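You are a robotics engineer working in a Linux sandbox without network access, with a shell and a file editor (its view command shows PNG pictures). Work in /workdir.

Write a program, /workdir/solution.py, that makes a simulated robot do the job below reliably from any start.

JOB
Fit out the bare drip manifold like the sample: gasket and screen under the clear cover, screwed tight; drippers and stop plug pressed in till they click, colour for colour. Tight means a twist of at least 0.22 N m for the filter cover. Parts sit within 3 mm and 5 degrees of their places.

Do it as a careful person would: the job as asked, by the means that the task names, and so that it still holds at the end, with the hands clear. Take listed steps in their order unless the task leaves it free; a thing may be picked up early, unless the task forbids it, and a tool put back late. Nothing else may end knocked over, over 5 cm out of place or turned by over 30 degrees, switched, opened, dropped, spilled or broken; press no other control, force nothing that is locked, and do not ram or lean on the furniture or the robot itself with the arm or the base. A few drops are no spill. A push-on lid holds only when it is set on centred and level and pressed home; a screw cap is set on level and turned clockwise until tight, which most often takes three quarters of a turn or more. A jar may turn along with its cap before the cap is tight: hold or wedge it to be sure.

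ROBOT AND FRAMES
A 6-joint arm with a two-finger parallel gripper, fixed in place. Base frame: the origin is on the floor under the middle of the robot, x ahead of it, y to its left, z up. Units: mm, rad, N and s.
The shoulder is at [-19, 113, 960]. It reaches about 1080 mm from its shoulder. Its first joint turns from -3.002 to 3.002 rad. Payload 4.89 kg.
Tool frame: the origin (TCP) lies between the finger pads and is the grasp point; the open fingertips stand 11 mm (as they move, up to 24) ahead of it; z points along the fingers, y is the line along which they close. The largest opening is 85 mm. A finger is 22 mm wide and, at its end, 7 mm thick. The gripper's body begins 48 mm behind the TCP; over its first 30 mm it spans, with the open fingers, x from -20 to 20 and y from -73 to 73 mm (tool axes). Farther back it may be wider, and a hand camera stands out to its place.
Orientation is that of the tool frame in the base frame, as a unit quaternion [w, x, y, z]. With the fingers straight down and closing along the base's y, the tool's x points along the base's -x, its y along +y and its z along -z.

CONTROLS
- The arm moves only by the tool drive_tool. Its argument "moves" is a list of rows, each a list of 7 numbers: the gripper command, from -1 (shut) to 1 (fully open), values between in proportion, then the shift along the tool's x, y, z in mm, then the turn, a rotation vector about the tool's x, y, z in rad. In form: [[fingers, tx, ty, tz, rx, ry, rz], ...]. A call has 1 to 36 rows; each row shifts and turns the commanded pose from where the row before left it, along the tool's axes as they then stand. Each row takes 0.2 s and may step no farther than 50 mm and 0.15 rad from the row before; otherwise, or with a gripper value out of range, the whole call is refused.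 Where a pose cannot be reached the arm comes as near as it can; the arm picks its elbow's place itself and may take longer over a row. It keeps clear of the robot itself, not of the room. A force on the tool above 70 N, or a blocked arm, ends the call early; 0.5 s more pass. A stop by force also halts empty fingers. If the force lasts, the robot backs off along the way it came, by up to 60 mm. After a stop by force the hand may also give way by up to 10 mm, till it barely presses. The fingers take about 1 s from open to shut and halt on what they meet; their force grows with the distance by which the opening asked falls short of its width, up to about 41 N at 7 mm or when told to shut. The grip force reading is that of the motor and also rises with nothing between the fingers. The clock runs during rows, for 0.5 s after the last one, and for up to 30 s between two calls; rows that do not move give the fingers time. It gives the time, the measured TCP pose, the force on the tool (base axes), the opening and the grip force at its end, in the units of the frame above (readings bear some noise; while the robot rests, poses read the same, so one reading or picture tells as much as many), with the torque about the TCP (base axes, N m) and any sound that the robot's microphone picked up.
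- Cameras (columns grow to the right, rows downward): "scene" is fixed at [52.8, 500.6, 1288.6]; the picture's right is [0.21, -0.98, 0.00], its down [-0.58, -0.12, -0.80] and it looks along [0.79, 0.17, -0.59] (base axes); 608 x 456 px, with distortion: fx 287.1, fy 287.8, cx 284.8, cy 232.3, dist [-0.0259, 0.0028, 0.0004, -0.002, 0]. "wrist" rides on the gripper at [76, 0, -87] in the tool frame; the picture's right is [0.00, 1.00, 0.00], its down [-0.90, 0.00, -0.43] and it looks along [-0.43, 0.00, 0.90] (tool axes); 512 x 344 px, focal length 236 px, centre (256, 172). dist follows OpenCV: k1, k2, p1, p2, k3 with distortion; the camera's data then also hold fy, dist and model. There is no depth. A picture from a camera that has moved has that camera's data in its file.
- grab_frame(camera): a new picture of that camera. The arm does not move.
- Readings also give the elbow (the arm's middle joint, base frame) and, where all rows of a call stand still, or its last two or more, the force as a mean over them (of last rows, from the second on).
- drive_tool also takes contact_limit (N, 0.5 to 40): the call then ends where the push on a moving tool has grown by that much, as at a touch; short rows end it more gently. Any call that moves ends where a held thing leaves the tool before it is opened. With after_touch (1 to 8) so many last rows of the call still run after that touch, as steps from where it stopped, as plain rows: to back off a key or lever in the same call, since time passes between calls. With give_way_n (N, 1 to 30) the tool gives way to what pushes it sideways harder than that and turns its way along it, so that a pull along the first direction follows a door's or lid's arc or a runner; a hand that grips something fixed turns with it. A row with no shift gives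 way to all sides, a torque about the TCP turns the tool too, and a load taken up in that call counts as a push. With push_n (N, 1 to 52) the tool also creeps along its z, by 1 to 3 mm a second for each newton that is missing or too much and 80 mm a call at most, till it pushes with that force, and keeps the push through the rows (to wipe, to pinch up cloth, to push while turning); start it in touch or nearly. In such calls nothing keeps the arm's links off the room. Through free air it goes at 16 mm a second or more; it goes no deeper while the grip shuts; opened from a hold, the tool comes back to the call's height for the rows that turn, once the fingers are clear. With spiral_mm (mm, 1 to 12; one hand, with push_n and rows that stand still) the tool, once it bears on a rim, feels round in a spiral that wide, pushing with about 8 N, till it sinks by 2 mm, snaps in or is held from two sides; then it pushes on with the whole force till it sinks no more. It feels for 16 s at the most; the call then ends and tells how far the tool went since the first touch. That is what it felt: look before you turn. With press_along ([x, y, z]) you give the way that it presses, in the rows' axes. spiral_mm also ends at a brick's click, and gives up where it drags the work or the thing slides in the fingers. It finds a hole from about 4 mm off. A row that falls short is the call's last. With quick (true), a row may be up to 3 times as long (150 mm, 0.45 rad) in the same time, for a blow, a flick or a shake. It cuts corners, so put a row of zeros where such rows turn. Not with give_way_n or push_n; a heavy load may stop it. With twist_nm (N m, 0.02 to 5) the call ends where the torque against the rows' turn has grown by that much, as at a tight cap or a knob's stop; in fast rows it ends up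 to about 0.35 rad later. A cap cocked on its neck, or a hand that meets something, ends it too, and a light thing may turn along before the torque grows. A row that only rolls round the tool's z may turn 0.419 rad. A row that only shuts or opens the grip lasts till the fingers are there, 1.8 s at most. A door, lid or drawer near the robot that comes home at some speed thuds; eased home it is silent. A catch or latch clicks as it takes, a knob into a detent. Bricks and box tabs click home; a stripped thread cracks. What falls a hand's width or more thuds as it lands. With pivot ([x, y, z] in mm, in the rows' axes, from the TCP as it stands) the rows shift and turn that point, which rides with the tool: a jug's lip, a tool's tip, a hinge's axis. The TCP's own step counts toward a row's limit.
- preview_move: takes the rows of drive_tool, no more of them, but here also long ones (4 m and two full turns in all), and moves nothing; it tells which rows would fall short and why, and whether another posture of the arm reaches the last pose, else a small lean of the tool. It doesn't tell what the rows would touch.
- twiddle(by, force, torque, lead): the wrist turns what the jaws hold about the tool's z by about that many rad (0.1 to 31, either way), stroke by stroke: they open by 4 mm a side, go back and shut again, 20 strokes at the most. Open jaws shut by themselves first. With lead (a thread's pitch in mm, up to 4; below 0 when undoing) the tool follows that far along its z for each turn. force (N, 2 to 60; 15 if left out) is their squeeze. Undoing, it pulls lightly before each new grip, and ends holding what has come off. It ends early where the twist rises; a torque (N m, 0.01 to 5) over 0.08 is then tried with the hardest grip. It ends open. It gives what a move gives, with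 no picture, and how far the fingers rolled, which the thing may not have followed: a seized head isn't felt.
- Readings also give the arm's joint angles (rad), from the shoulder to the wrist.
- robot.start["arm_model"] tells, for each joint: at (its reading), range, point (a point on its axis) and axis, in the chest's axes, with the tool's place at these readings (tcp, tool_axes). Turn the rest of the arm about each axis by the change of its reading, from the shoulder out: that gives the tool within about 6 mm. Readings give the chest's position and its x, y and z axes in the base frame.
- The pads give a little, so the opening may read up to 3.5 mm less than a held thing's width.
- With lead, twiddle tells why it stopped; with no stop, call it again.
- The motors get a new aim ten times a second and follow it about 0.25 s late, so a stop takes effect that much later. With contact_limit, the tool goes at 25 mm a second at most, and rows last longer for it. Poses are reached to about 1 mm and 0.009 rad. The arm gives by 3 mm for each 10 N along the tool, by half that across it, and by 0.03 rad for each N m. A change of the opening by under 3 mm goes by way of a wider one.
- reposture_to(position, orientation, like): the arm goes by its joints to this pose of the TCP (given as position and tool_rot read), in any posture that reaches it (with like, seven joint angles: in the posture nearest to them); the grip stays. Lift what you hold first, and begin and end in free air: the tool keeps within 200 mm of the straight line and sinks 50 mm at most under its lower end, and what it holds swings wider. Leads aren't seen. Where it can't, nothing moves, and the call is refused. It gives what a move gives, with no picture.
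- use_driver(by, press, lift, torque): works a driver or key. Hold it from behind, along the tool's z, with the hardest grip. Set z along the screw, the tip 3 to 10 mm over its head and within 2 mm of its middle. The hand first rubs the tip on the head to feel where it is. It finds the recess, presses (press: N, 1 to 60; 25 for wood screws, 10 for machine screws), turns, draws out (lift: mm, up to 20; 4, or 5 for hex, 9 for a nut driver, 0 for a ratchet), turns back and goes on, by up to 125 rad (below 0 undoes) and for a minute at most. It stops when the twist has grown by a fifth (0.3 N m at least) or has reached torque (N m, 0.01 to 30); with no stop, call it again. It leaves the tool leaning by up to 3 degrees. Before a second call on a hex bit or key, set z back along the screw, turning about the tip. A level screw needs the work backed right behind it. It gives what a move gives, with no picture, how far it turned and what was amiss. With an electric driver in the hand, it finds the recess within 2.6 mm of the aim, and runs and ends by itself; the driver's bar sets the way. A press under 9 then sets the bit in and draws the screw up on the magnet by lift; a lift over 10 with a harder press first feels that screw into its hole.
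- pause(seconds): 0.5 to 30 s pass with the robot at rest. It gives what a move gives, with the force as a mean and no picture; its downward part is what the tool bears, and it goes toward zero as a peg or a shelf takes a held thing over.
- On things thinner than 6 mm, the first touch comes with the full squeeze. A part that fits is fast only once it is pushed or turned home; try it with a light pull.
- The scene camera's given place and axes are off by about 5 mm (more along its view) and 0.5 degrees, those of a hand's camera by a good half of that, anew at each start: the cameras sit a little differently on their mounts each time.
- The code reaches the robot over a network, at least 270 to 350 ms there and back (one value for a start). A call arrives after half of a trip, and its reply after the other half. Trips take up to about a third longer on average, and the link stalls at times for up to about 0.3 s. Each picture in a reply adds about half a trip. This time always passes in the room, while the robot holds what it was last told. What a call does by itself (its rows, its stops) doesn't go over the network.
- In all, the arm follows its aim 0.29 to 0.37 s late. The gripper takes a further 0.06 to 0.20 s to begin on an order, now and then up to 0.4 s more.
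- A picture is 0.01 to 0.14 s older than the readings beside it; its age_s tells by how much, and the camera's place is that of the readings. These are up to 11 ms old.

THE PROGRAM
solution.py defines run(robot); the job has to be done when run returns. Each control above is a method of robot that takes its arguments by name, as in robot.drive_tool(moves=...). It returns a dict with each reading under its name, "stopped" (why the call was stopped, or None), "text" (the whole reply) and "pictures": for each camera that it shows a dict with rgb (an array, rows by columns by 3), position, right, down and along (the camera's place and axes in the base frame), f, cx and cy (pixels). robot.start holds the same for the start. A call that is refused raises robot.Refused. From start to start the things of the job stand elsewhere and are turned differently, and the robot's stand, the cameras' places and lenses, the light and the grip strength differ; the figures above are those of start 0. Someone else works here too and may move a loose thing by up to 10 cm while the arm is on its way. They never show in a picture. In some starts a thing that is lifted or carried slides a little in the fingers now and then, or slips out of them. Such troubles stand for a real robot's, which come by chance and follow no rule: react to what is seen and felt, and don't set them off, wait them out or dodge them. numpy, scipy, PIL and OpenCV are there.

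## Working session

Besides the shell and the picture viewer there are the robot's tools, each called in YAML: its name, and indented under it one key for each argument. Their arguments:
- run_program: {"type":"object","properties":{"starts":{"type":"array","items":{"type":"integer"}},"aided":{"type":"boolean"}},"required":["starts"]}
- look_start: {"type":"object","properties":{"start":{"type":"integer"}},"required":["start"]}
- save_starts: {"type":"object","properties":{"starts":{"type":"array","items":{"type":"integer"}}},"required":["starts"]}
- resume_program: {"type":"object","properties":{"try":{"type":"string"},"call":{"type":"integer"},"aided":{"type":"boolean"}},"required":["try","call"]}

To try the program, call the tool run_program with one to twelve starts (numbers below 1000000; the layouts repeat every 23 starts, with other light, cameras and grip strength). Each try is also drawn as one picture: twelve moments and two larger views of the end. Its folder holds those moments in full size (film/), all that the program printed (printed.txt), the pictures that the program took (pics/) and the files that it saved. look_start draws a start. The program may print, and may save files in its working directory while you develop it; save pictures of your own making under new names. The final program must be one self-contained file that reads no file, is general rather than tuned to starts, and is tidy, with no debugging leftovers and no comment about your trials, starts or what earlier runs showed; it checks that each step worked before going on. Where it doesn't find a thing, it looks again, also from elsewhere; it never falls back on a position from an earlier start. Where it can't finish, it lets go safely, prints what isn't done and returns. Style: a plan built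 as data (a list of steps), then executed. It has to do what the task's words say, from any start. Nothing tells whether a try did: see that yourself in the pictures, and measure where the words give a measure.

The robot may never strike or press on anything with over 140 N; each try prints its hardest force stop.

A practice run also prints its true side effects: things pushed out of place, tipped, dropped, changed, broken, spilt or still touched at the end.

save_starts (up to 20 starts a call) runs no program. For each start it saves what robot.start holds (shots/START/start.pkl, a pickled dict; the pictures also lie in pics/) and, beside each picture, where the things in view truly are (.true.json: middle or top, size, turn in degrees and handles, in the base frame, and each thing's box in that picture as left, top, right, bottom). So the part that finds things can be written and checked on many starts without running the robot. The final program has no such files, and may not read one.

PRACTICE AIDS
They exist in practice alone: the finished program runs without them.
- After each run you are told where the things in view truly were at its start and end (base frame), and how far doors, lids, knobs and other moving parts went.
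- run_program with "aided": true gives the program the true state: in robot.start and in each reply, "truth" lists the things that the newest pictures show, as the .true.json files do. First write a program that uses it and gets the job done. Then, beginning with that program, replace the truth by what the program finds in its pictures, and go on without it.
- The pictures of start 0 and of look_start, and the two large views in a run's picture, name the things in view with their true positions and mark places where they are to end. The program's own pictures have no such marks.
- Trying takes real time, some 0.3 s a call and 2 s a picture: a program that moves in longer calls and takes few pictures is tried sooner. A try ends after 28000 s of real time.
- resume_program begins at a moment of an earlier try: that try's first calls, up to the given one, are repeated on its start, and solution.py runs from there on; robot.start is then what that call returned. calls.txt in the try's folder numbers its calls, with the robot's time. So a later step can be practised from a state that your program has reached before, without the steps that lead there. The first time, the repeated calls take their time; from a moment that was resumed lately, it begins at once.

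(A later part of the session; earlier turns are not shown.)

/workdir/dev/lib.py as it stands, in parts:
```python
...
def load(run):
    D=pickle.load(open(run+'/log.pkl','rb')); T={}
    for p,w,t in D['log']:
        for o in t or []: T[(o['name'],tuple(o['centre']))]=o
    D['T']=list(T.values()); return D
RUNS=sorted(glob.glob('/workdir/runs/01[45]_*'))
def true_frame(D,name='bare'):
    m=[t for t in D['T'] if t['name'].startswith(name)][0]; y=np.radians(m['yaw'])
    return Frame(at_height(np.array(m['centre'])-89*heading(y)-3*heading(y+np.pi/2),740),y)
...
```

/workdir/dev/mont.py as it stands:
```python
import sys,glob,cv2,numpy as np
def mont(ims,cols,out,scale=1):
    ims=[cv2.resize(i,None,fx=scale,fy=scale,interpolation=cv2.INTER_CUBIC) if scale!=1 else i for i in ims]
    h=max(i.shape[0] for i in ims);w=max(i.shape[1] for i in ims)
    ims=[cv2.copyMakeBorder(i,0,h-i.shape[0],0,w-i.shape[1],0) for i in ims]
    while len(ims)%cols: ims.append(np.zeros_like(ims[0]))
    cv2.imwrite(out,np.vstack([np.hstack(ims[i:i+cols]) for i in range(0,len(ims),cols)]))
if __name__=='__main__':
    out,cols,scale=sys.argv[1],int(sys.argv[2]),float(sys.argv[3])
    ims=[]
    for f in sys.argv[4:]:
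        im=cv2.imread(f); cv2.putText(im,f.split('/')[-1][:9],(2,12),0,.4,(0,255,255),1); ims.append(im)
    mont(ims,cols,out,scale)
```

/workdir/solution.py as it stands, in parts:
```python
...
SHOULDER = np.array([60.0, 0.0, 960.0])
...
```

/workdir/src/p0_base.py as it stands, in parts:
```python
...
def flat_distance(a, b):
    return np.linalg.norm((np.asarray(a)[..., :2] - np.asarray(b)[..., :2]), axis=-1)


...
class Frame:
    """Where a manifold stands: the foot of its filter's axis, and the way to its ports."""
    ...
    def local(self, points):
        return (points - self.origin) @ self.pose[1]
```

```bash
cd /workdir; cat src/p4_arm.py src/p5_job.py src/t_collect.py dev/lib.py
```

```text
# ---------------------------------------------------------------- the arm

def posture(place, axes):
    """How far the arm is stretched at this pose, and the angle of its last joint."""
    wrist = place - TOOL_LENGTH * axes[:, 2] - SHOULDER
    swing = bearing(wrist) - np.arcsin(min(WRIST_OFFSET / np.hypot(*wrist[:2]), 1.0))
    side = heading(swing + np.pi / 2)
    ahead = unit(np.cross(axes[:, 2], side))
    stretch = np.linalg.norm(wrist - WRIST_OFFSET * side - WRIST_LINK * ahead)
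    return stretch, np.arctan2(axes[:, 1] @ ahead, -axes[:, 0] @ ahead)


def reachable(place, axes):
    stretch, roll = posture(place, axes)
    return 220 < stretch < LONGEST_STRETCH and abs(roll) < ROLL_LIMIT - 0.04


def fingertip(opening):
    """How far the fingertips stand ahead of the tool's origin."""
    return np.interp(opening, [16, 30, 51, 66, 85], [24.0, 23.4, 21.0, 17.7, 11.0])


def hand_points(opening):
    """Points on the outside of the hand, in the tool frame."""
    tip, half = fingertip(opening), opening / 2
    sections = [(tip, 11, half, half + 7.5), (tip - 10, 11, half, half + 7.5), (tip - 20, 11, half, half + 14),
                (tip - 37, 16, half, half + 33), (tip - 58, 20, half, max(half + 33, 62)),
                (-48, 20, 0, 62), (-78, 38, 0, 62)]
    points = [(x, side * y, z) for z, wide, inner, outer in sections for side in (-1, 1)
              for x in np.linspace(-wide, wide, 7) for y in np.linspace(inner, outer, 2 + int((outer - inner) / 8))]
    camera = [circle(CAMERA_AT + z * UP, np.sqrt(32 ** 2 - z ** 2), count=16)[0] for z in (0, 16, 27, 31)]
    return np.vstack([points, *camera])


def hand_depth(axes, opening):
    """How far the hand reaches below the tool's origin."""
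    return -(hand_points(opening) @ axes[2]).min()


class Arm:
    def __init__(self, robot):
        self.robot, self.state = robot, robot.start
        self.opening = WIDE_OPEN
        self.sounds = []

    place = property(lambda self: np.array(self.state["position"], float))
    axes = property(lambda self: Rotation.from_quat(np.roll(self.state["tool_rot"], -1)).as_matrix())
    width = property(lambda self: self.state["gripper_width"])
    force = property(lambda self: np.array(self.state.get("mean force", self.state["force"]), float))

    def call(self, control, **arguments):
        """Works a control; gives the reason why it stopped early, if it did."""
        try:
            self.state = getattr(self.robot, control)(**arguments)
        except self.robot.Refused as refusal:
            raise Setback(f"{control} was refused: {refusal}") from refusal
        if self.state.get("heard"):
            self.sounds.append(str(self.state["heard"]))
        return self.state["stopped"]

    def row(self, shift=(0, 0, 0), turn=(0, 0, 0)):
        return [float(v) for v in (2 * self.opening / WIDE_OPEN - 1, *shift, *turn)]

    def follow(self, poses, pace=45.0, **options):
        """Drives through the poses in straight lines."""
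        rows, place, axes = [], self.place, self.axes
        for goal, goal_axes in poses:
            turn = Rotation.from_matrix(axes.T @ goal_axes).as_rotvec()
            count = int(max(np.linalg.norm(goal - place) / pace, np.linalg.norm(turn) / 0.145)) + 1
            rows += [self.row((axes @ turned(turn * i / count)).T @ (goal - place) / count, turn / count)
                     for i in range(count)]
            place, axes = goal, goal_axes
        for i in range(0, len(rows), 36):
            stopped = self.call("drive_tool", moves=rows[i:i + 36], **options)
            if stopped:
                return stopped
        return None

    def move(self, place, axes=None, **options):
        return self.follow([(place, self.axes if axes is None else axes)], **options)

    def settle(self, place, axes, tolerance=0.6):
        """Corrects the pose till it is as near as asked, or as near as it gets."""
        for attempt in range(6):
            if flat_distance(self.place, place) < tolerance + 0.1 * attempt and abs(self.place[2] - place[2]) < 1.5:
                break
            self.move(place, axes)

    def grip(self, opening):
        self.opening = min(opening, WIDE_OPEN)
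        self.call("drive_tool", moves=[self.row()])

    def route(self, goal, axes, floor):
        """Poses from here to the goal with the tool's origin over floor(axes), within reach and the roll's range."""
        start = at_height(self.place, max(self.place[2], floor(self.axes)))
        goal = at_height(goal, max(goal[2], floor(axes)))
        (yaw, pitch), (goal_yaw, goal_pitch) = yaw_and_pitch(self.axes), yaw_and_pitch(axes)
        swing = wrap(bearing(goal - SHOULDER) - bearing(start - SHOULDER))
        turn = swing + posture(start, self.axes)[1] - posture(goal, axes)[1]
        turn += wrap(goal_yaw - yaw - turn)
        radii = [flat_distance(p, SHOULDER) for p in (start, goal)]
        for pull_in in (0, 40, 80, 120, 170, 230):
            count = 1 + int(max((np.linalg.norm(goal - start) + 3 * pull_in) / 40,
                                np.hypot(turn, goal_pitch - pitch) / 0.14))
            poses = []
            for t in np.arange(1, count + 1) / count:
                radius = np.interp(t, [0, 1], radii) - pull_in * np.sin(np.pi * t) ** 0.7
                place = SHOULDER + radius * heading(bearing(start - SHOULDER) + t * swing)
                tool = tool_axes(yaw + t * turn, pitch + t * (goal_pitch - pitch))
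                poses.append((at_height(place, max(start[2] + t * (goal[2] - start[2]), floor(tool))), tool))
            if max(posture(*pose)[0] for pose in poses) < LONGEST_STRETCH + 4:
                break
        return ([(start, self.axes)] if start[2] > self.place[2] + 2 else []) + poses


# ---------------------------------------------------------------- the job

class Fitter:
    def __init__(self, robot):
        self.robot, self.arm = robot, Arm(robot)
        self.mount = np.zeros(6)
        self.table = USUAL_TABLE
        self.bare = None

    def floor(self, axes):
        return self.table + HEADROOM + hand_depth(axes, self.arm.width)

    def travel(self, place, axes):
        stopped = self.arm.follow(self.arm.route(place, axes, self.floor))
        if stopped:
            raise Setback(f"the arm was stopped on its way: {stopped}")

    def picture(self):
        self.arm.call("drive_tool", moves=[self.arm.row()])
        return View(self.robot.grab_frame(camera="wrist")["pictures"]["wrist"], self.mount, self.arm.width)

    def look(self, target, distance, yaw=None, slant=0.0):
        """A picture of the target from about that far off, that yaw and that slant from straight above."""
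        now = posture(self.arm.place, self.arm.axes)[1]
        level = -np.arcsin(LINE_OF_SIGHT[0])
        options = []
        for pitch in level + np.radians(np.arange(-48, 31, 6)):
            lowest = self.floor(tool_axes(0, pitch))
            for turn in np.radians(np.arange(0, 360, 15)) + (yaw if yaw is not None else yaw_and_pitch(self.arm.axes)[0]):
                axes = tool_axes(turn, pitch)
                ray, under = axes @ LINE_OF_SIGHT, target - axes @ CAMERA_AT
                place = under - ray * max(distance, (under[2] - lowest) / ray[2])
                if reachable(place, axes):
                    wish = 0.1 * abs(posture(place, axes)[1] - now) if yaw is None else 0.5 * abs(wrap(turn - yaw))
                    options.append((abs(level - slant - pitch) + wish, place, axes))
        if not options:
            raise Setback("no pose of the arm shows that place")
        self.travel(*min(options, key=lambda option: option[0])[1:])
        return self.picture()

    def find_manifold(self):
        hand = self.arm.place
        spots = likely_spots(View(self.robot.start["pictures"]["scene"]), hand)
        spots += [at_height(SHOULDER + radius * heading(bearing(hand) + turn), self.table)
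                  for turn in (0, 0.45, -0.45, 0.9, -0.9) for radius in (650, 850)]
        for spot in spots:
            for turn in (np.pi / 2, 0):
                self.bare = find_bare_manifold(self.look(spot, 400, bearing(spot) + turn), self.table)
                if self.bare:
                    return
        raise Setback("the bare manifold is nowhere to be seen")

    def calibrate_camera(self):
        middle = self.bare.at(100, 0, DECK)
        self.table = self.bare.origin[2]
        views = [self.look(middle, 215, bearing(middle) + turn, slant)
                 for turn, slant in ((2.5, 0.0), (1.3, 0.6), (0.1, 0.1), (-1.2, 0.6), (-1.8, -0.4), (-2.7, 0.0))]
        self.mount, self.bare = calibrate(views, self.bare)
        self.table = self.bare.origin[2]
        for view in views:
            view.correct(self.mount)
        self.views = views

    def survey(self):
        for along, left in ((-110, -70), (90, -90), (290, -60), (270, 140), (90, 130), (-100, 170)):
            self.views.append(self.look(self.bare.at(along, left, 20), 290))


def run(robot):
    import pickle
    log = []
    grab = robot.grab_frame
    f = Fitter(robot)
    class R:
        def __getattr__(s, k): return getattr(robot, k)
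        def grab_frame(s, camera):
            r = grab(camera=camera); log.append((r['pictures'][camera], f.arm.width, r.get('truth'))); return r
    f.robot = R()
    try:
        f.find_manifold(); print('found', len(log), f.bare); n = len(log)
        f.calibrate_camera(); print('mount', f.mount.round(4), f.bare)
        f.survey()
    except Setback as e:
        print('SETBACK', e)
    print(f.arm.state['t'])
    pickle.dump(dict(log=log, mount=f.mount, bare=(f.bare.origin, f.bare.yaw) if f.bare else None), open('log.pkl', 'wb'))
import glob,pickle,json,sys,time
sys.path.insert(0,'/workdir/dev')
from mont import mont
exec(''.join(open(f).read() for f in sorted(glob.glob('/workdir/src/p?_*.py'))))
def load(run):
    D=pickle.load(open(run+'/log.pkl','rb')); T={}
    for p,w,t in D['log']:
        for o in t or []: T[(o['name'],tuple(o['centre']))]=o
    D['T']=list(T.values()); return D
RUNS=sorted(glob.glob('/workdir/runs/01[45]_*'))
def true_frame(D,name='bare'):
    m=[t for t in D['T'] if t['name'].startswith(name)][0]; y=np.radians(m['yaw'])
    return Frame(at_height(np.array(m['centre'])-89*heading(y)-3*heading(y+np.pi/2),740),y)
def draw(view,sets,c=None,half=0,scale=1):
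    im=np.clip(view.rgb,0,255).astype(np.uint8)[...,::-1]; im=cv2.resize(im,None,fx=scale,fy=scale,interpolation=cv2.INTER_CUBIC)
    for pts in sets:
        for q in view.project(pts): 
            if abs(q).max()<2000: cv2.circle(im,tuple(int(round((a+.5)*scale-.5)) for a in q),1 if scale>2 else 0,(0,255,0),-1)
    if c is not None:
        q=(view.project(np.array(c,float))*scale).astype(int); h=int(half*scale)
        im=cv2.copyMakeBorder(im,h,h,h,h,0); q=np.clip(q,0,view.size*scale-1).astype(int); im=im[q[1]:q[1]+2*h,q[0]:q[0]+2*h]
    return im
```

View /workdir/start0/pics/000_scene.png

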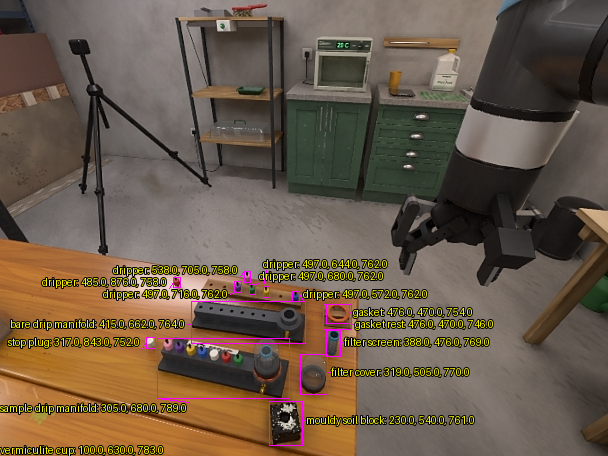

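```bash
cd /workdir; cat dev/t7.py; echo ------; cat dev/t8.py; echo -----; cat dev/mont.py; ls runs; ls runs/014* | head -30
```

```text
from lib import *
np.set_printoptions(suppress=True,linewidth=200)
cal=pickle.load(open('cal.pkl','rb')); cand=pickle.load(open('cand.pkl','rb'))
I=np.eye(3); col={}; ims=[]
hsv=lambda c:(hue_saturation_value(c)*[1,100,1]).round()
for r,(m,o,y) in cal.items():
    D=load(r); V=[View(p,m,w) for p,w,t in D['log']][-12:]; F=Frame(o,y); C=cand[r]
    pts=np.array([p for p,s in C['s']])
    fr=[frame_of_row(pts[i],740) for i in rows_of_seven(pts,.03)]
    fr=[f for f in fr if flat_distance(f.at(128),F.at(128))>30]
    S=max(fr,key=lambda f:right_way_round(V,f)); S,sh=fit_manifold(V,S,outline=lambda e:manifold_outline(e,(),False))
    ref=np.array([ring_colour(V,S.at(u,0,48),5.3) for u in PORTS])
    line=r[-2:]+' S %d %.2f'%(len(fr),sh)
    for k in range(7): col.setdefault(k,[]).append(hsv(ref[k]))
    for name,shape,keys,top,rad in (('dripper',DRIPPER,['d24','d28'],24,5.3),('stop plug',PLUG,['d24','d28'],24,5.3),('filter screen',SCREEN,['scr'],58,9.2),('gasket',GASKET,['g'],4,22),('filter cover',COVER,['c'],14,21.5)):
        for t in [t for t in D['T'] if t['name']==name]:
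            p,s=max([(p,s) for k in keys for p,s in C[k] if flat_distance(p,t['centre'])<4],key=lambda a:a[1])
            x,sh=fit_outline(V,shape.outline,lambda x:(x,I),p-top*UP,[.05,.05,.05])
            c=ring_colour(V,x+top*UP,rad); d=np.linalg.norm(tint(ref)-tint(c),axis=1)
            col.setdefault('e'+name,[]).append(np.r_[x[:2]-t['centre'][:2],x[2]-t['foot_top_z'][0],sh])
            if top==24: col.setdefault('d%d'%d.argmin(),[]).append(np.sort(d)[:2])
            else: col.setdefault(name,[]).append(hsv(c))
            if r[-2:] in('24','26') and len(ims)<36 and (name!='dripper' or not any(n=='dripper' for n,_ in ims[-3:])):
                vs=[v for v in V if v.shows(v.project(x+top/2*UP),25)]; vs.sort(key=lambda v:np.linalg.norm(v.place-x))
                for v in vs[:3]: ims.append((name,draw(v,[x+seen_outline(v,shape.outline,x,I)[0]],x+top/2*UP,32,4)))
for k,v in col.items(): print(k,len(v),np.min(v,0).round(2),np.median(v,0).round(2),np.max(v,0).round(2))
mont([i for n,i in ims],6,'../v/a.png')
------
from lib import *
np.set_printoptions(suppress=True,linewidth=200)
cal=pickle.load(open('cal.pkl','rb')); cand=pickle.load(open('cand.pkl','rb'))
I=np.eye(3)
for r,(m,o,y) in cal.items():
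    D=load(r); V=[View(p,m,w) for p,w,t in D['log']][-12:]; F=Frame(o,y); C=cand[r]; E=[];P=[]
    for name,shape,keys,top,rad in (('dripper',DRIPPER,['d24','d28'],24,5.3),('stop plug',PLUG,['d24','d28'],24,5.3),('filter screen',SCREEN,['scr'],58,9.2),('gasket',GASKET,['g'],4,22),('filter cover',COVER,['c'],14,21.5)):
        for t in [t for t in D['T'] if t['name']==name]:
            p,s=max([(p,s) for k in keys for p,s in C[k] if flat_distance(p,t['centre'])<4],key=lambda a:a[1])
            x,sh=fit_outline(V,shape.outline,lambda x:(x,I),p-top*UP,[.05,.05,.05])
            E.append(x[:2]-t['centre'][:2]);P.append(x[:2])
    E=np.array(E);P=np.array(P); a=bearing(o-SHOULDER); Rm=np.array([heading(a),heading(a+np.pi/2)])[:,:2]
    print(r[-2:],'rad/tan',(Rm@E.mean(0)).round(1),'xy',E.mean(0).round(1),'sd',E.std(0).round(2),'mount',m[:3].round(1),np.degrees(m[3:]).round(2))
-----
import sys,glob,cv2,numpy as np
def mont(ims,cols,out,scale=1):
    ims=[cv2.resize(i,None,fx=scale,fy=scale,interpolation=cv2.INTER_CUBIC) if scale!=1 else i for i in ims]
    h=max(i.shape[0] for i in ims);w=max(i.shape[1] for i in ims)
    ims=[cv2.copyMakeBorder(i,0,h-i.shape[0],0,w-i.shape[1],0) for i in ims]
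    while len(ims)%cols: ims.append(np.zeros_like(ims[0]))
    cv2.imwrite(out,np.vstack([np.hstack(ims[i:i+cols]) for i in range(0,len(ims),cols)]))
if __name__=='__main__':
    out,cols,scale=sys.argv[1],int(sys.argv[2]),float(sys.argv[3])
    ims=[]
    for f in sys.argv[4:]:
        im=cv2.imread(f); cv2.putText(im,f.split('/')[-1][:9],(2,12),0,.4,(0,255,255),1); ims.append(im)
    mont(ims,cols,out,scale)
003_start0
004_start17
005_start17
006_start17
007_start17
008_start17
009_start17
010_start17
011_start10
012_start17
013_start0
013_start14
013_start17
014_start23
014_start24
014_start25
014_start26
014_start27
014_start28
014_start29
014_start30
014_start31
014_start32
014_start33
014_start34
015_start35
015_start36
015_start37
015_start38
015_start39
015_start40
015_start41
015_start42
015_start43
015_start44
015_start45
runs/014_start23:
calls.txt
film
film.png
log.pkl
pics
printed.txt
solution.py

runs/014_start24:
calls.txt
film
film.png
log.pkl
pics
printed.txt
solution.py

runs/014_start25:
calls.txt
film
film.png
log.pkl
pics
printed.txt
solution.py

runs/014_start26:
calls.txt
film
```

```bash
cd /workdir; ls runs/014_start26/pics | head -40; cd dev; python -c "
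from lib import *
D=load('/workdir/runs/014_start26')
ims=[np.uint8(p['rgb'])[...,::-1] for p,w,t in D['log']]
print(len(ims)); mont(ims[-12:],3,'../v/a.png')
F=true_frame(D)
for t in D['T']: print(t['name'],F.local(np.array(t['centre'])).round(),t.get('size'),t.get('yaw'))
print(D['T'][0])
"
```

```text
000_scene.json
000_scene.png
000_wrist.json
000_wrist.png
004_wrist.json
004_wrist.png
008_wrist.json
008_wrist.png
011_wrist.json
011_wrist.png
015_wrist.json
015_wrist.png
019_wrist.json
019_wrist.png
023_wrist.json
023_wrist.png
027_wrist.json
027_wrist.png
031_wrist.json
031_wrist.png
034_wrist.json
034_wrist.png
038_wrist.json
038_wrist.png
041_wrist.json
041_wrist.png
045_wrist.json
045_wrist.png
049_wrist.json
049_wrist.png
13
bare drip manifold [89.  3. 24.] [248.0, 76.0, 49.0] 48.0
gasket [-115.  -59.   14.] [51.0, 51.0, 4.0] -56.0
filter screen [-112.  188.   29.] [21.0, 21.0, 58.0] -83.0
filter cover [-121.   95.   30.] [49.0, 49.0, 60.0] -178.0
dripper [ 73. -84.  22.] [16.0, 16.0, 36.0] -47.0
dripper [ 264. -110.   18.] [16.0, 16.0, 36.0] -30.0
stop plug [144. -90.  16.] [16.0, 16.0, 24.0] -47.0
dripper [-35. -74.  22.] [16.0, 16.0, 36.0] -47.0
dripper [249.  48.  18.] [16.0, 16.0, 36.0] -113.0
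dripper [-67.  27.  18.] [16.0, 16.0, 36.0] 84.0
dripper [  1. -77.  22.] [16.0, 16.0, 36.0] -47.0
sample drip manifold [ 85. 110.  49.] [248.0, 76.0, 98.0] 45.0
mouldy soil block [-50. 192.  21.] [45.0, 45.0, 43.0] -25.0
dripper holder [ 73. -84.   7.] [248.0, 36.0, 14.0] 43.0
gasket rest [-115.  -59.    6.] [60.0, 60.0, 12.0] 34.0
vermiculite cup [ 47. 317.  43.] [76.0, 74.0, 85.0] -45.0
seed dish [207. 329.  13.] [80.0, 78.0, 25.0] -45.0
plastic plant pot [-93. 335.  45.] [100.0, 100.0, 90.0] -45.0
{'name': 'bare drip manifold', 'centre': [319.0, 797.0, 764.0], 'size': [248.0, 76.0, 49.0], 'yaw': 48.0, 'tilt': 0, 'foot_top_z': [740.0, 789.0]}
```

View /workdir/v/a.png

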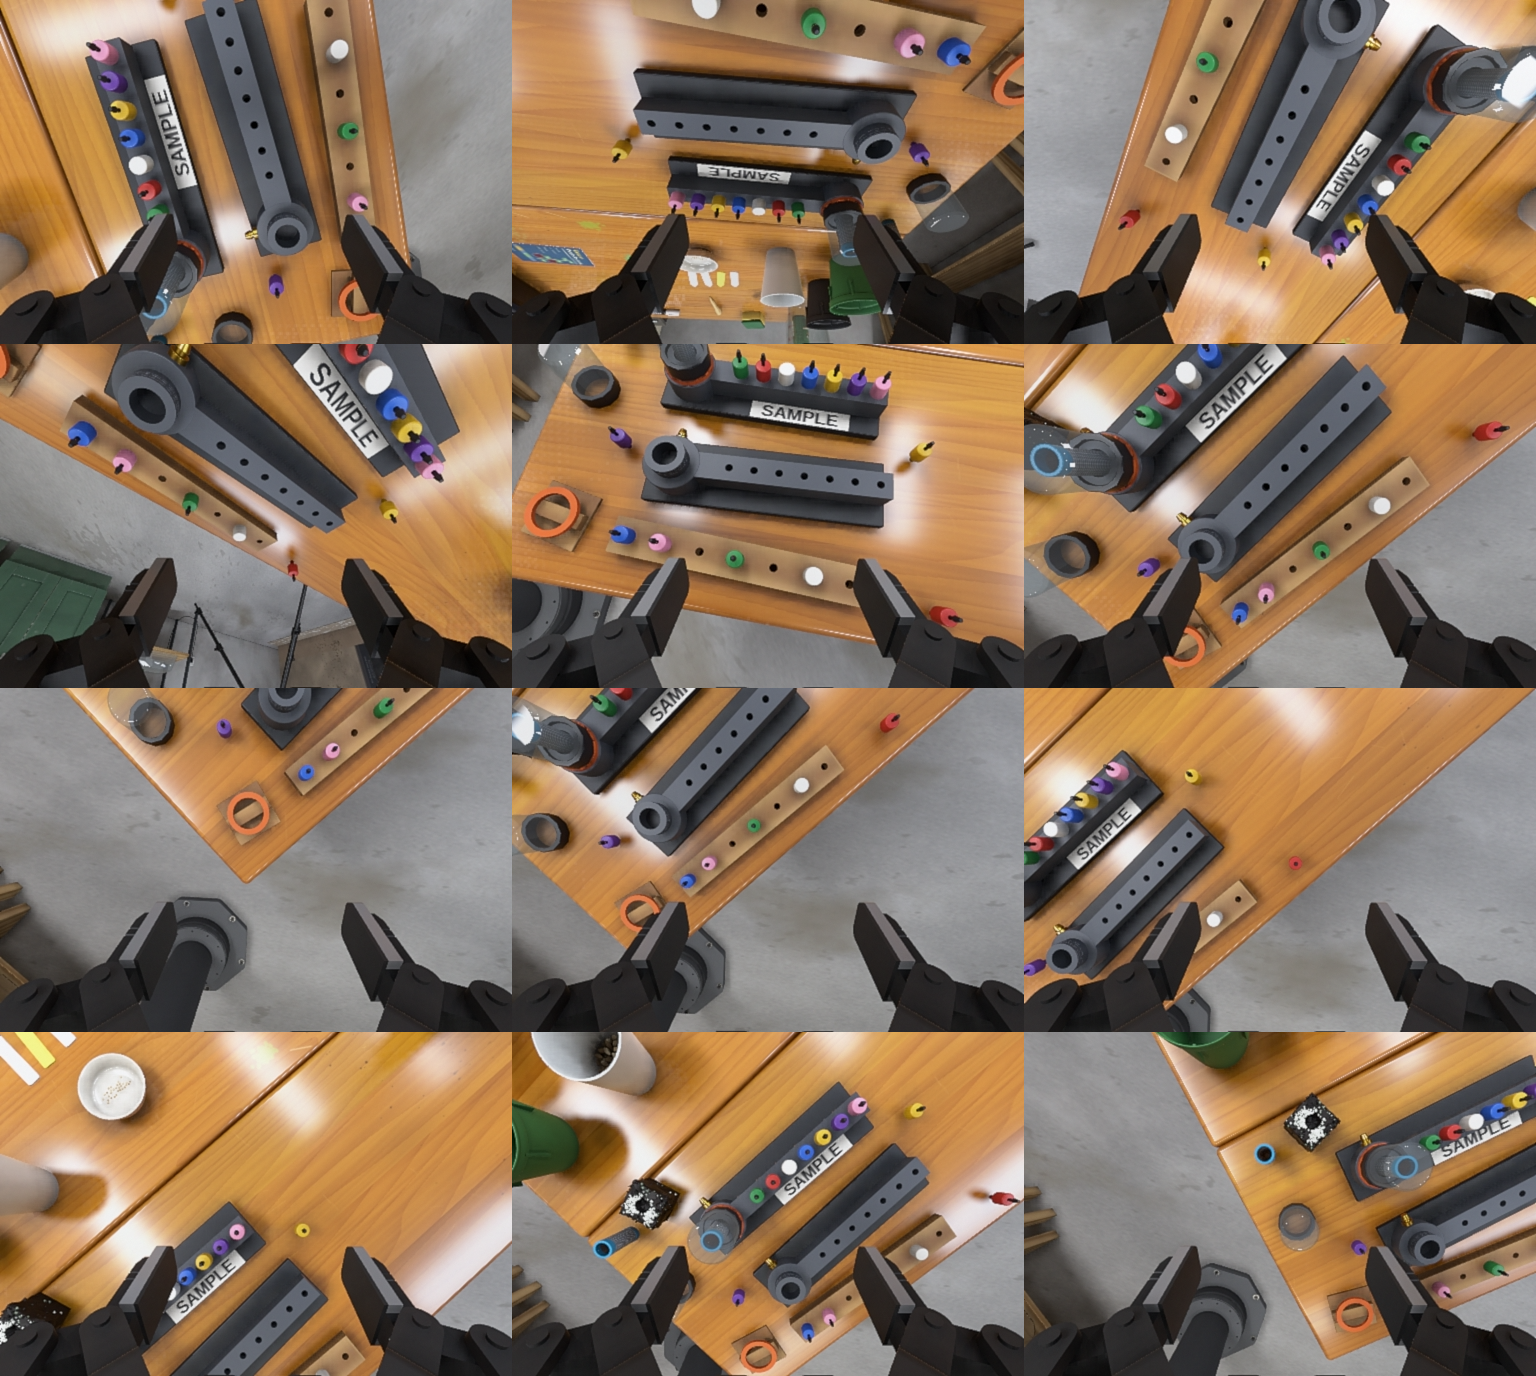

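```bash
cd /workdir/dev; cat > t9.py <<'E'
from lib import *
import collections
P=['dripper','stop plug','gasket','filter screen','filter cover']
G=collections.defaultdict(list); Rr=collections.defaultdict(list)
for r in RUNS:
    D=load(r)
    for t in D['T']:
        if t['name'] not in P: continue
        n='dripper' if t['name']=='stop plug' else t['name']
        c=np.array(t['centre']); Rr[n].append(flat_distance(c,SHOULDER))
        for o in D['T']:
            if o is t: continue
            if n=='dripper' and t['foot_top_z'][0]>742 and 'holder' in o['name']: continue
            l=np.abs(Frame(np.array(o['centre']),np.radians(o['yaw'])).local(c))[:2]-np.array(o['size'][:2])/2
            G[n,o['name'],o['size'][2]].append(np.linalg.norm(np.maximum(l,0)))
for k,v in sorted(G.items()):
    if min(v)<110: print(k,np.sort(v)[:4].round())
for k,v in Rr.items(): print(k,np.sort(v)[[0,-5,-4,-3,-2,-1]].round())
E
python t9.py; cd ..; cut -c1-230 runs/010_start17/printed.txt | head -70
```

```text
('dripper', 'bare drip manifold', 49.0) [27. 27. 29. 30.]
('dripper', 'dripper', 36.0) [27. 27. 27. 27.]
('dripper', 'dripper holder', 14.0) [23. 23. 23. 23.]
('dripper', 'filter cover', 60.0) [25. 29. 32. 35.]
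('dripper', 'filter screen', 58.0) [32. 34. 36. 44.]
('dripper', 'gasket', 4.0) [35. 35. 37. 38.]
('dripper', 'gasket rest', 12.0) [29. 31. 31. 33.]
('dripper', 'mouldy soil block', 43.0) [38. 67. 72. 84.]
('dripper', 'sample drip manifold', 98.0) [24. 28. 30. 30.]
('dripper', 'stop plug', 24.0) [27. 28. 28. 28.]
('filter cover', 'bare drip manifold', 49.0) [52. 72. 72. 77.]
('filter cover', 'dripper', 36.0) [39. 47. 50. 53.]
('filter cover', 'dripper holder', 14.0) [ 88. 111. 130. 131.]
('filter cover', 'filter screen', 58.0) [36. 52. 53. 56.]
('filter cover', 'gasket', 4.0) [61. 69. 71. 84.]
('filter cover', 'gasket rest', 12.0) [57. 63. 66. 79.]
('filter cover', 'mouldy soil block', 43.0) [46. 52. 56. 56.]
('filter cover', 'plastic plant pot', 90.0) [ 93.  99. 108. 111.]
('filter cover', 'sample drip manifold', 98.0) [37. 46. 50. 51.]
('filter screen', 'bare drip manifold', 49.0) [32. 37. 41. 44.]
('filter screen', 'dripper', 36.0) [34. 35. 39. 43.]
('filter screen', 'dripper holder', 14.0) [24. 29. 65. 68.]
('filter screen', 'filter cover', 60.0) [26. 31. 36. 37.]
('filter screen', 'gasket', 4.0) [32. 36. 39. 40.]
('filter screen', 'gasket rest', 12.0) [27. 32. 34. 35.]
('filter screen', 'mouldy soil block', 43.0) [33. 36. 36. 38.]
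('filter screen', 'plastic plant pot', 90.0) [41. 50. 58. 98.]
('filter screen', 'sample drip manifold', 98.0) [41. 64. 69. 69.]
('gasket', 'bare drip manifold', 49.0) [62. 63. 68. 68.]
('gasket', 'dripper', 36.0) [52. 56. 56. 58.]
('gasket', 'dripper holder', 14.0) [48. 48. 49. 52.]
('gasket', 'filter cover', 60.0) [55. 71. 75. 76.]
('gasket', 'filter screen', 58.0) [45. 50. 57. 58.]
('gasket', 'gasket rest', 12.0) [0. 0. 0. 0.]
('gasket', 'sample drip manifold', 98.0) [ 93. 124. 143. 143.]
gasket [450. 652. 658. 689. 721. 791.]
filter screen [540. 771. 774. 791. 846. 862.]
filter cover [419. 764. 771. 790. 927. 929.]
dripper [ 504.  991.  994.  994. 1003. 1011.]
   err 7 [ 0.8 -0.2  0.2]
grip [303.9, -580.6, 781.2] [-0.6, 0.7, 1.1] [-0.17, 0.04, 0.3]  
    T []
   err 3 [ 0.19 -0.04  0.7 ]
in [380.8, -552.4, 806.2] [0.4, 0.6, -0.2] None  
seat 801.2 mode 0
down [380.7, -552.7, 805.2] [0.7, 0.6, 0.1] [-0.05, 0.01, -0.07]  
down [380.9, -552.6, 804.1] [-0.2, -0.4, 0.5] [-0.3, 0.19, -0.26]  
down [380.8, -552.6, 803.1] [-1.8, 0.0, 0.1] [-0.39, 0.22, 0.02]  
down [380.7, -552.5, 802.3] [-0.5, 0.5, 1.0] [-0.03, 0.1, 0.3]  
down [380.7, -552.5, 802.3] [-0.3, 0.7, 0.1] [0.21, 0.0, 0.34]  
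down [380.7, -552.5, 802.3] [-0.9, 0.2, -0.1] [-0.05, -0.09, 0.48]  
down [379.7, -552.5, 801.9] [0.8, 0.3, 2.5] [0.47, 0.27, 2.18]  
down [379.7, -552.5, 801.9] [0.5, 0.3, 3.1] [0.82, 0.12, 2.31]  
down [380.0, -552.5, 801.2] [-0.3, 2.1, 5.6] [0.56, 1.75, 5.21] snap 
down [380.0, -552.5, 801.2] [0.3, 1.4, 5.7] [0.62, 1.77, 5.83]  
down [380.1, -552.5, 801.2] [-0.2, 0.5, 4.9] [0.11, 1.15, 5.23]  
down [380.1, -552.5, 801.2] [-0.6, 1.3, 7.5] [-0.38, 1.53, 7.46]  
down [380.1, -552.5, 801.1] [-3.0, 2.2, 9.5] [-2.81, 2.04, 9.44]  
down [380.2, -552.5, 801.1] [-2.7, 3.1, 12.0] [-2.96, 2.82, 11.97]  
down [380.2, -552.5, 801.0] [-3.3, 3.3, 14.4] [-3.35, 3.14, 14.38]  
up [380.1, -552.5, 800.9] [-0.7, 4.9, 9.1] [-0.93, 4.72, 10.53]  
up [380.2, -552.5, 800.9] [-3.4, 4.4, 8.3] [-3.26, 4.52, 8.28]  
up [380.1, -552.5, 800.9] [-0.3, 0.0, 3.3] [0.09, 0.31, 3.18]  
up [380.1, -552.5, 800.9] [-0.1, -1.0, -2.3] [0.3, -0.59, -1.89]  
up [380.1, -552.5, 801.0] [-0.6, 0.0, -5.3] [-0.32, -0.23, -6.03]  
open [380.1, -552.4, 800.9] [-0.7, 0.6, 0.2] [0.0, 0.14, -0.14]  
    T [('bare', [385.0, -585.0, 764.0], -86.0, 0), ('drip', [380.0, -551.0, 782.0], 178.0, 0)]
   err 2 [-0.3  0.  -1.1]
grip [302.9, -616.3, 780.1] [1.2, -0.1, -0.1] [-0.15, -0.27, 0.09]  
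    T [('drip', [380.0, -551.0, 782.0], 178.0, 0)]
   err 0 [ 0.12  0.41 -0.3 ]
in [381.2, -576.5, 802.6] [0.1, 0.5, 0.1] None  
seat 800.1 mode 1
push [381.7, -576.9, 799.5] [-0.5, 4.6, 15.9] [-0.71, 3.77, 13.19]  
up [381.9, -576.9, 799.6] [-1.2, 4.5, 11.0] [-0.48, 3.51, 10.84]  
up [382.1, -576.8, 799.6] [-0.7, 3.1, 9.3] [-0.51, 2.65, 9.02]  
up [382.2, -576.8, 799.7] [-0.5, 2.3, 6.5] [-0.58, 2.15, 6.8]  
up [382.7, -576.6, 799.7] [-1.1, 0.5, 2.0] [-1.62, 1.09, 2.65]  
up [382.6, -576.5, 799.8] [-1.2, 0.7, -0.3] [-0.89, 0.38, 0.48]  
up [381.6, -576.4, 800.8] [0.4, 0.9, 0.0] [0.26, 0.55, -0.1]  
up [381.7, -577.0, 803.9] [-0.2, 2.4, -0.6] [-0.13, 2.28, -0.32]  
open [380.6, -577.6, 801.0] [-0.5, 0.6, 1.0] [0.21, 1.01, -0.02]  
    T [('bare', [385.0, -585.0, 764.0], -86.0, 0), ('drip', [380.0, -551.0, 782.0], 178.0, 0), ('drip', [381.0, -576.0, 782.0], 176.0, 0)]
   err 3 [ 0.2 -0.1  1. ]
grip [303.5, -508.4, 782.0] [0.6, 0.8, 0.2] [-0.27, -0.06, -0.03]  
    T [('drip', [380.0, -551.0, 782.0], 178.0, 0), ('drip', [381.0, -576.0, 782.0], 176.0, 0)]
   err 0 [ 0.25  0.05 -0.3 ]
in [384.1, -600.8, 807.4] [0.0, 0.8, 0.5] None  
seat 802.0 mode 2
STOP stopped in row 14: the force on the tool changed by as much as was asked; the commanded pose now lies on the row's line, as far along as the tool got
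limit [383.7, -600.5, 801.7] [0.4, 0.8, 1.8] None  stopped in row 14: the force o
up [383.7, -600.8, 802.8] [-1.0, 2.8, -0.8] [-0.16, 2.2, -0.51]  
up [383.8, -600.5, 804.1] [0.3, 1.3, -0.1] [0.02, 1.06, -0.41]  
up [383.9, -600.6, 805.8] [-0.5, 1.0, -0.2] [-0.2, 1.99, -0.44]  
open [383.6, -600.5, 803.9] [0.5, 0.0, -0.3] [0.05, 0.02, -0.1]  
    T [('bare', [385.0, -585.0, 764.0], -86.0, 0), ('drip', [380.0, -551.0, 782.0], 178.0, 0), ('drip', [381.0, -576.0, 782.0], 176.0, 0), ('drip', [384.0, -599.0, 782.0], 177.0, 0)]
   err 1 [0.  0.1 0.5]
grip [303.2, -472.1, 781.6] [0.1, -0.1, -0.4] [-0.4, 0.11, -0.25]  
    T [('drip', [380.0, -551.0, 782.0], 178.0, 0)]
   err 0 [0.07 0.29 0.1 ]
STOP stopped in row 4: the force on the tool changed by as much as was asked; the commanded pose now lies on the row's line, as far along as the tool got
in [384.8, -624.3, 805.2] [-0.3, 3.3, 0.3] None  stopped in row 4: the force on
STOP stopped in row 3: it sank and bears again, or is held from two sides; the commanded pose is now the measured one
spiral [384.9, -623.4, 801.5] [0.7, -1.1, 0.7] [-0.14, 4.89, 4.33] snap stopped in row 3: it sank and 
seat 801.6 mode 3
STOP stopped in row 4: the force on the tool changed by as much as was asked; the commanded pose now lies on the row's line, as far along as the tool got
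limit [384.9, -623.4, 801.5] [0.1, -0.1, 0.6] None  stopped in row 4: the force on
up [384.8, -623.4, 801.5] [3.7, -2.0, -4.1] [2.99, -1.43, -3.96]  
open [384.0, -623.3, 801.6] [-0.2, -0.8, -0.9] [0.7, -0.07, -0.14]  
```

```bash
cd /workdir; sed -n '/^def run/,$p' runs/010_start17/solution.py | head -90; echo; cut -c1-260 runs/012_start17/printed.txt | tail -30
```

```text
def run(robot):
    a = Arm(robot)
    y = np.radians(-86); u = np.array([np.cos(y), np.sin(y), 0])
    F = np.array([376.6, -496.2, 0]); Z = np.array([0, 0, 1.])
    R = down(y)
    def truth(*names):
        a.shot('t')
        print('    T', [(t['name'][:4], t['centre'], t['yaw'], t['tilt']) for t in a.log[-1][1]['truth'] if t['name'] in names and t['centre'][0] > 340])
    def to(p, R=R, tol=0.5):
        for i in range(8):
            a.go(p, R)
            if np.linalg.norm((a.p - p)[:2]) < tol: break
        print('   err', i, (a.p - p).round(2))
    def b(tag, r): print(tag, r['position'], r['force'], r.get('mean force'), r.get('heard', ''), (r['stopped'] or '')[:30])
    W = lambda w: w / 42.5 - 1
    still = lambda n: [[a.g, 0, 0, 0, 0, 0, 0]] * n
    M = 'bare drip manifold'
    for D, k, mode in (([303.2, -580.3, 4], 0, 0), ([303.2, -616.3, 4], 1, 1), ([303.2, -508.3, 4], 2, 2), ([303.2, -472.3, 4], 3, 3), ([283, -763, 0], 4, 0), ([328, -823, 0], 5, 1), ([261, -518, 0], 6, 3)):
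        D = np.array(D)
        a.grip(W(26)); a.go(D + 890 * Z, R); to(D + 777 * Z)
        b('grip', a.grip(-1)); seat = a.p[2] - D[2] + 24
        P = F + (56 + 24 * k) * u
        a.go(a.p + 70 * Z); truth('dripper', 'stop plug'); a.go(P + 840 * Z); to(P + (seat + 12) * Z)
        b('in', a.drive([[a.g, 0, 0, 2, 0, 0, 0]] * 4, contact_limit=3))
        if a.last['stopped']: b('spiral', a.drive(still(3), push_n=8, spiral_mm=3))
        print('seat', seat, 'mode', mode)
        if mode == 0:
            for i in range(20):
                b('down', a.drive([[a.g, 0, 0, .7, 0, 0, 0]] + still(3)))
                if a.last['force'][2] > 14: break
        elif mode == 1:
            b('push', a.drive(still(6), push_n=15))
        elif mode == 2:
            b('limit', a.drive([[a.g, 0, 0, 1, 0, 0, 0]] * 14, contact_limit=14))
        else:
            b('limit', a.drive([[a.g, 0, 0, 1, 0, 0, 0]] * 14, contact_limit=4))
        for i in range(8):
            b('up', a.drive([[a.g, 0, 0, -1.5, 0, 0, 0]] + still(3)))
            if a.last['mean force'][2] < -3.5 or a.p[2] > seat + 2.5: break
        a.drive([[a.g, 0, 0, 2, 0, 0, 0]])
        b('open', a.grip(W(26))); a.go(a.p + 60 * Z); truth(M, 'dripper', 'stop plug')
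    a.save()

turn [375.3, -495.8, 841.8] [2.8, -0.3, 0.1] [0.02, 0.01, 0.03] -0.583 43.9   
turn [375.3, -495.8, 841.8] [0.1, 0.5, 0.4] [-0.06, 0.05, -0.01] -0.511 43.9   
    T [('bare drip ma', [385.0, -585.0, 764.0], -86.0, 0), ('filter cover', [375.0, -495.0, 809.0], 173.0, 0)]
turn [375.3, -495.9, 841.8] [-1.0, 0.5, 2.0] [0.2, -0.18, 0.01] -0.438 43.9   
turn [375.2, -495.9, 841.8] [-0.3, 1.0, 3.9] [-0.15, 0.16, 0.06] -0.372 43.9   
turn [375.2, -495.9, 841.8] [-0.7, -1.1, -0.7] [0.07, -0.23, -0.01] -0.298 43.9   
    T [('bare drip ma', [385.0, -585.0, 764.0], -86.0, 0), ('filter cover', [375.0, -495.0, 809.0], 161.0, 0)]
turn [375.2, -496.0, 841.7] [-3.5, 0.5, 0.7] [-0.01, -0.03, 0.09] -0.232 43.9   
turn [375.1, -496.0, 841.7] [-4.0, 0.3, -0.3] [0.01, -0.04, 0.08] -0.159 43.9   
turn [375.1, -496.0, 841.7] [-3.3, -0.4, -0.1] [0.01, -0.02, 0.06] -0.093 43.9   
    T [('bare drip ma', [385.0, -585.0, 764.0], -86.0, 0), ('filter cover', [375.0, -495.0, 808.0], 149.0, 0)]
turn [375.0, -496.1, 841.7] [-0.7, -0.5, -0.2] [-0.01, 0.0, 0.04] -0.024 43.9   
turn [375.0, -496.1, 841.7] [-0.2, -1.0, 0.7] [0.15, -0.29, 0.06] 0.051 43.9   
turn [374.9, -496.1, 841.7] [2.4, -0.5, -0.6] [0.0, 0.02, -0.01] 0.113 43.9   
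    T [('bare drip ma', [385.0, -585.0, 764.0], -86.0, 0), ('filter cover', [375.0, -495.0, 808.0], 138.0, 0)]
turn [374.9, -496.1, 841.7] [0.7, -0.1, 0.8] [0.05, -0.06, 0.04] 0.187 43.9   
turn [374.8, -496.1, 841.6] [-0.7, 0.5, 1.2] [-0.13, 0.19, 0.0] 0.258 43.9   
turn [374.7, -496.1, 841.6] [0.4, 0.8, 0.0] [-0.15, 0.29, 0.05] 0.326 43.9   
    T [('bare drip ma', [385.0, -585.0, 764.0], -86.0, 0), ('filter cover', [375.0, -495.0, 808.0], 125.0, 0)]
turn [374.7, -496.1, 841.6] [-1.1, 0.5, 0.2] [-0.09, 0.2, -0.02] 0.396 43.9   
turn [374.5, -496.1, 841.5] [0.2, -0.1, 1.1] [0.11, -0.22, 0.0] 0.468 43.9   
turn [374.5, -496.1, 841.4] [-3.8, -0.3, -0.5] [-0.04, -0.05, -0.01] 0.539 43.9   
    T [('bare drip ma', [385.0, -585.0, 764.0], -86.0, 0), ('filter cover', [375.0, -495.0, 808.0], 113.0, 0)]
turn [374.4, -496.1, 841.4] [-1.0, -0.4, 0.6] [-0.06, 0.0, 0.03] 0.604 43.9   
turn [374.4, -496.1, 841.4] [-3.3, -0.1, 0.5] [-0.06, -0.04, 0.04] 0.675 43.9   
turn [374.4, -496.1, 841.4] [-4.0, 0.5, -0.3] [-0.04, -0.04, 0.02] 0.747 43.9   
    T [('bare drip ma', [385.0, -585.0, 765.0], -86.0, 0), ('filter cover', [375.0, -495.0, 808.0], 101.0, 0)]
turn [374.5, -496.0, 841.3] [-2.9, 0.0, -0.8] [-0.02, -0.02, -0.06] 0.817 43.9   
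turn [375.0, -495.9, 841.3] [-1.2, -0.5, -3.1] [-0.08, -0.04, -0.01] 0.883 43.9   
    T [('bare drip ma', [385.0, -585.0, 764.0], -86.0, 0), ('filter cover', [376.0, -495.0, 808.0], 93.0, 0)]
```

```bash
cd /workdir; grep -n -i -h "twid\|rolled\|twist" runs/0{08,09,11,12}_*/printed.txt | cut -c1-420 | head -30; grep -n "twiddle" runs/0{08,09,11,12}_*/solution.py | cut -c1-220
```

```text
11:tw [375.2, -495.8, 841.8] [-0.1, -0.4, -0.3] [0.0, 0.02, 0.0] -0.73 64.6  the twist at the wrist rose to the torque asked for 6.912
25:fingers rolled: 6.912
27:stopped: the twist at the wrist rose to the torque asked for
runs/012_start17/solution.py:93:        a.last = robot.twiddle(by=12, force=20, torque=0.07, lead=2); b('tw', a.last); truth(M, 'filter cover')
```

```bash
cd /workdir; head -32 runs/012_start17/printed.txt | cut -c1-400; cat runs/012_start17/calls.txt | tail -5; cat runs/011_start10/printed.txt | head -20 | cut -c1-300; for r in 006 007 008 009; do grep -c . runs/${r}_*/printed.txt; grep -n "twid" runs/${r}_*/calls.txt | head -5; done
```

```text
STOP stopped in row 4: the force on the tool changed by as much as was asked; the commanded pose now lies on the row's line, as far along as the tool got
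in [376.4, -496.5, 808.0] [-0.1, 0.0, -0.2] [-0.02, 0.01, -0.01] 0.264 50.7  stopped in row 4: the force on the tool changed by as much a 
STOP stopped in row 3: it sank and bears again, or is held from two sides; the commanded pose is now the measured one
spiral [373.6, -493.5, 794.8] [-1.3, 0.6, 1.1] [-0.01, 0.02, -0.02] 0.319 50.7  stopped in row 3: it sank and bears again, or is held from t 
    T [('bare drip ma', [385.0, -585.0, 764.0], -86.0, 0), ('gasket', [375.0, -494.0, 776.0], -177.0, 0)]
STOP stopped in row 3: the force on the tool changed by as much as was asked; the commanded pose now lies on the row's line, as far along as the tool got
in [377.1, -496.7, 844.9] [1.1, 0.6, 0.3] [0.02, -0.01, 0.02] 0.267 43.2  stopped in row 3: the force on the tool changed by as much a 
    T [('bare drip ma', [385.0, -585.0, 764.0], -86.0, 0), ('filter cover', [377.0, -496.0, 819.0], -159.0, 1)]
tw [374.9, -495.5, 843.1] [0.8, -0.9, 0.3] [-0.01, 0.01, 0.04] -0.307 64.6   12.008
    T [('bare drip ma', [385.0, -585.0, 764.0], -86.0, 0), ('filter cover', [375.0, -495.0, 811.0], -126.0, 0)]
tw [375.2, -495.8, 841.8] [-0.1, -0.4, -0.3] [0.0, 0.02, 0.0] -0.73 64.6  the twist at the wrist rose to the torque asked for 6.912
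    T [('bare drip ma', [385.0, -585.0, 764.0], -86.0, 0), ('filter cover', [375.0, -495.0, 809.0], -163.0, 0)]
t: 159.8
position: [375.2, -495.8, 841.8]
tool_rot: [0.005, 0.253, 0.967, 0.006]
force: [-0.1, -0.4, -0.3]
mean force: [-0.15, 0.24, 0.05]
moment: [0.0, 0.02, 0.0]
gripper_width: 64.6
grip_force: 0.0
joint angles: [-1.241, 0.436, 0.0, 1.864, 2.297, 1.555, -0.73]
elbow: [127.4, -166.7, 1345.7]
chest position: [0.0, 0.0, 960.0]
chest axes: [[1.0, 0.0, 0.0], [0.0, 1.0, 0.0], [0.0, 0.0, 1.0]]
fingers rolled: 6.912
strokes: 5
stopped: the twist at the wrist rose to the torque asked for
grip [375.5, -495.6, 841.9] [0.4, 0.2, 0.6] [-0.01, 0.01, 0.0] -0.927 43.9   
turn [375.5, -495.7, 841.9] [-0.4, 3.8, 0.4] [-0.03, 0.02, 0.04] -0.864 43.9   
turn [375.5, -495.7, 841.9] [-1.0, 0.1, 0.7] [-0.07, 0.06, 0.05] -0.791 43.9   
turn [375.4, -495.7, 841.9] [3.4, 0.5, -0.5] [-0.02, 0.08, 0.04] -0.723 43.9   
    T [('bare drip ma', [385.0, -585.0, 764.0], -86.0, 0), ('filter cover', [375.0, -495.0, 809.0], -174.0, 0)]
75 198.8 s drive_tool
76 201.0 s drive_tool
77 203.8 s drive_tool
78 205.2 s drive_tool
79 205.5 s grab_frame
go | t: 4.6 | p: [-142.4, 455.9, 953.0] | force: [-0.5, -0.4, -0.2] | moment: [-0.01, 0.01, -0.01] | w: 85.2 | gf: 0.0
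go | t: 7.4 | p: [-142.2, 455.4, 953.1] | force: [-0.8, 0.3, -0.2] | moment: [-0.01, 0.01, 0.03] | w: 85.2 | gf: 0.1 | out of reach, approached as far as the arm can: row 6 (row 6: joint 6 at its end (1 is at the shoulder); short by 0.0 mm and 0.087 rad)
66
65
49:49 117.7 s twiddle
51:51 152.5 s twiddle
53:53 175.0 s twiddle
55:55 201.4 s twiddle
57:57 215.8 s twiddle
23
49:49 117.6 s twiddle
51:51 150.6 s twiddle
53:53 172.9 s twiddle
55:55 198.9 s twiddle
57:57 213.1 s twiddle
78
```

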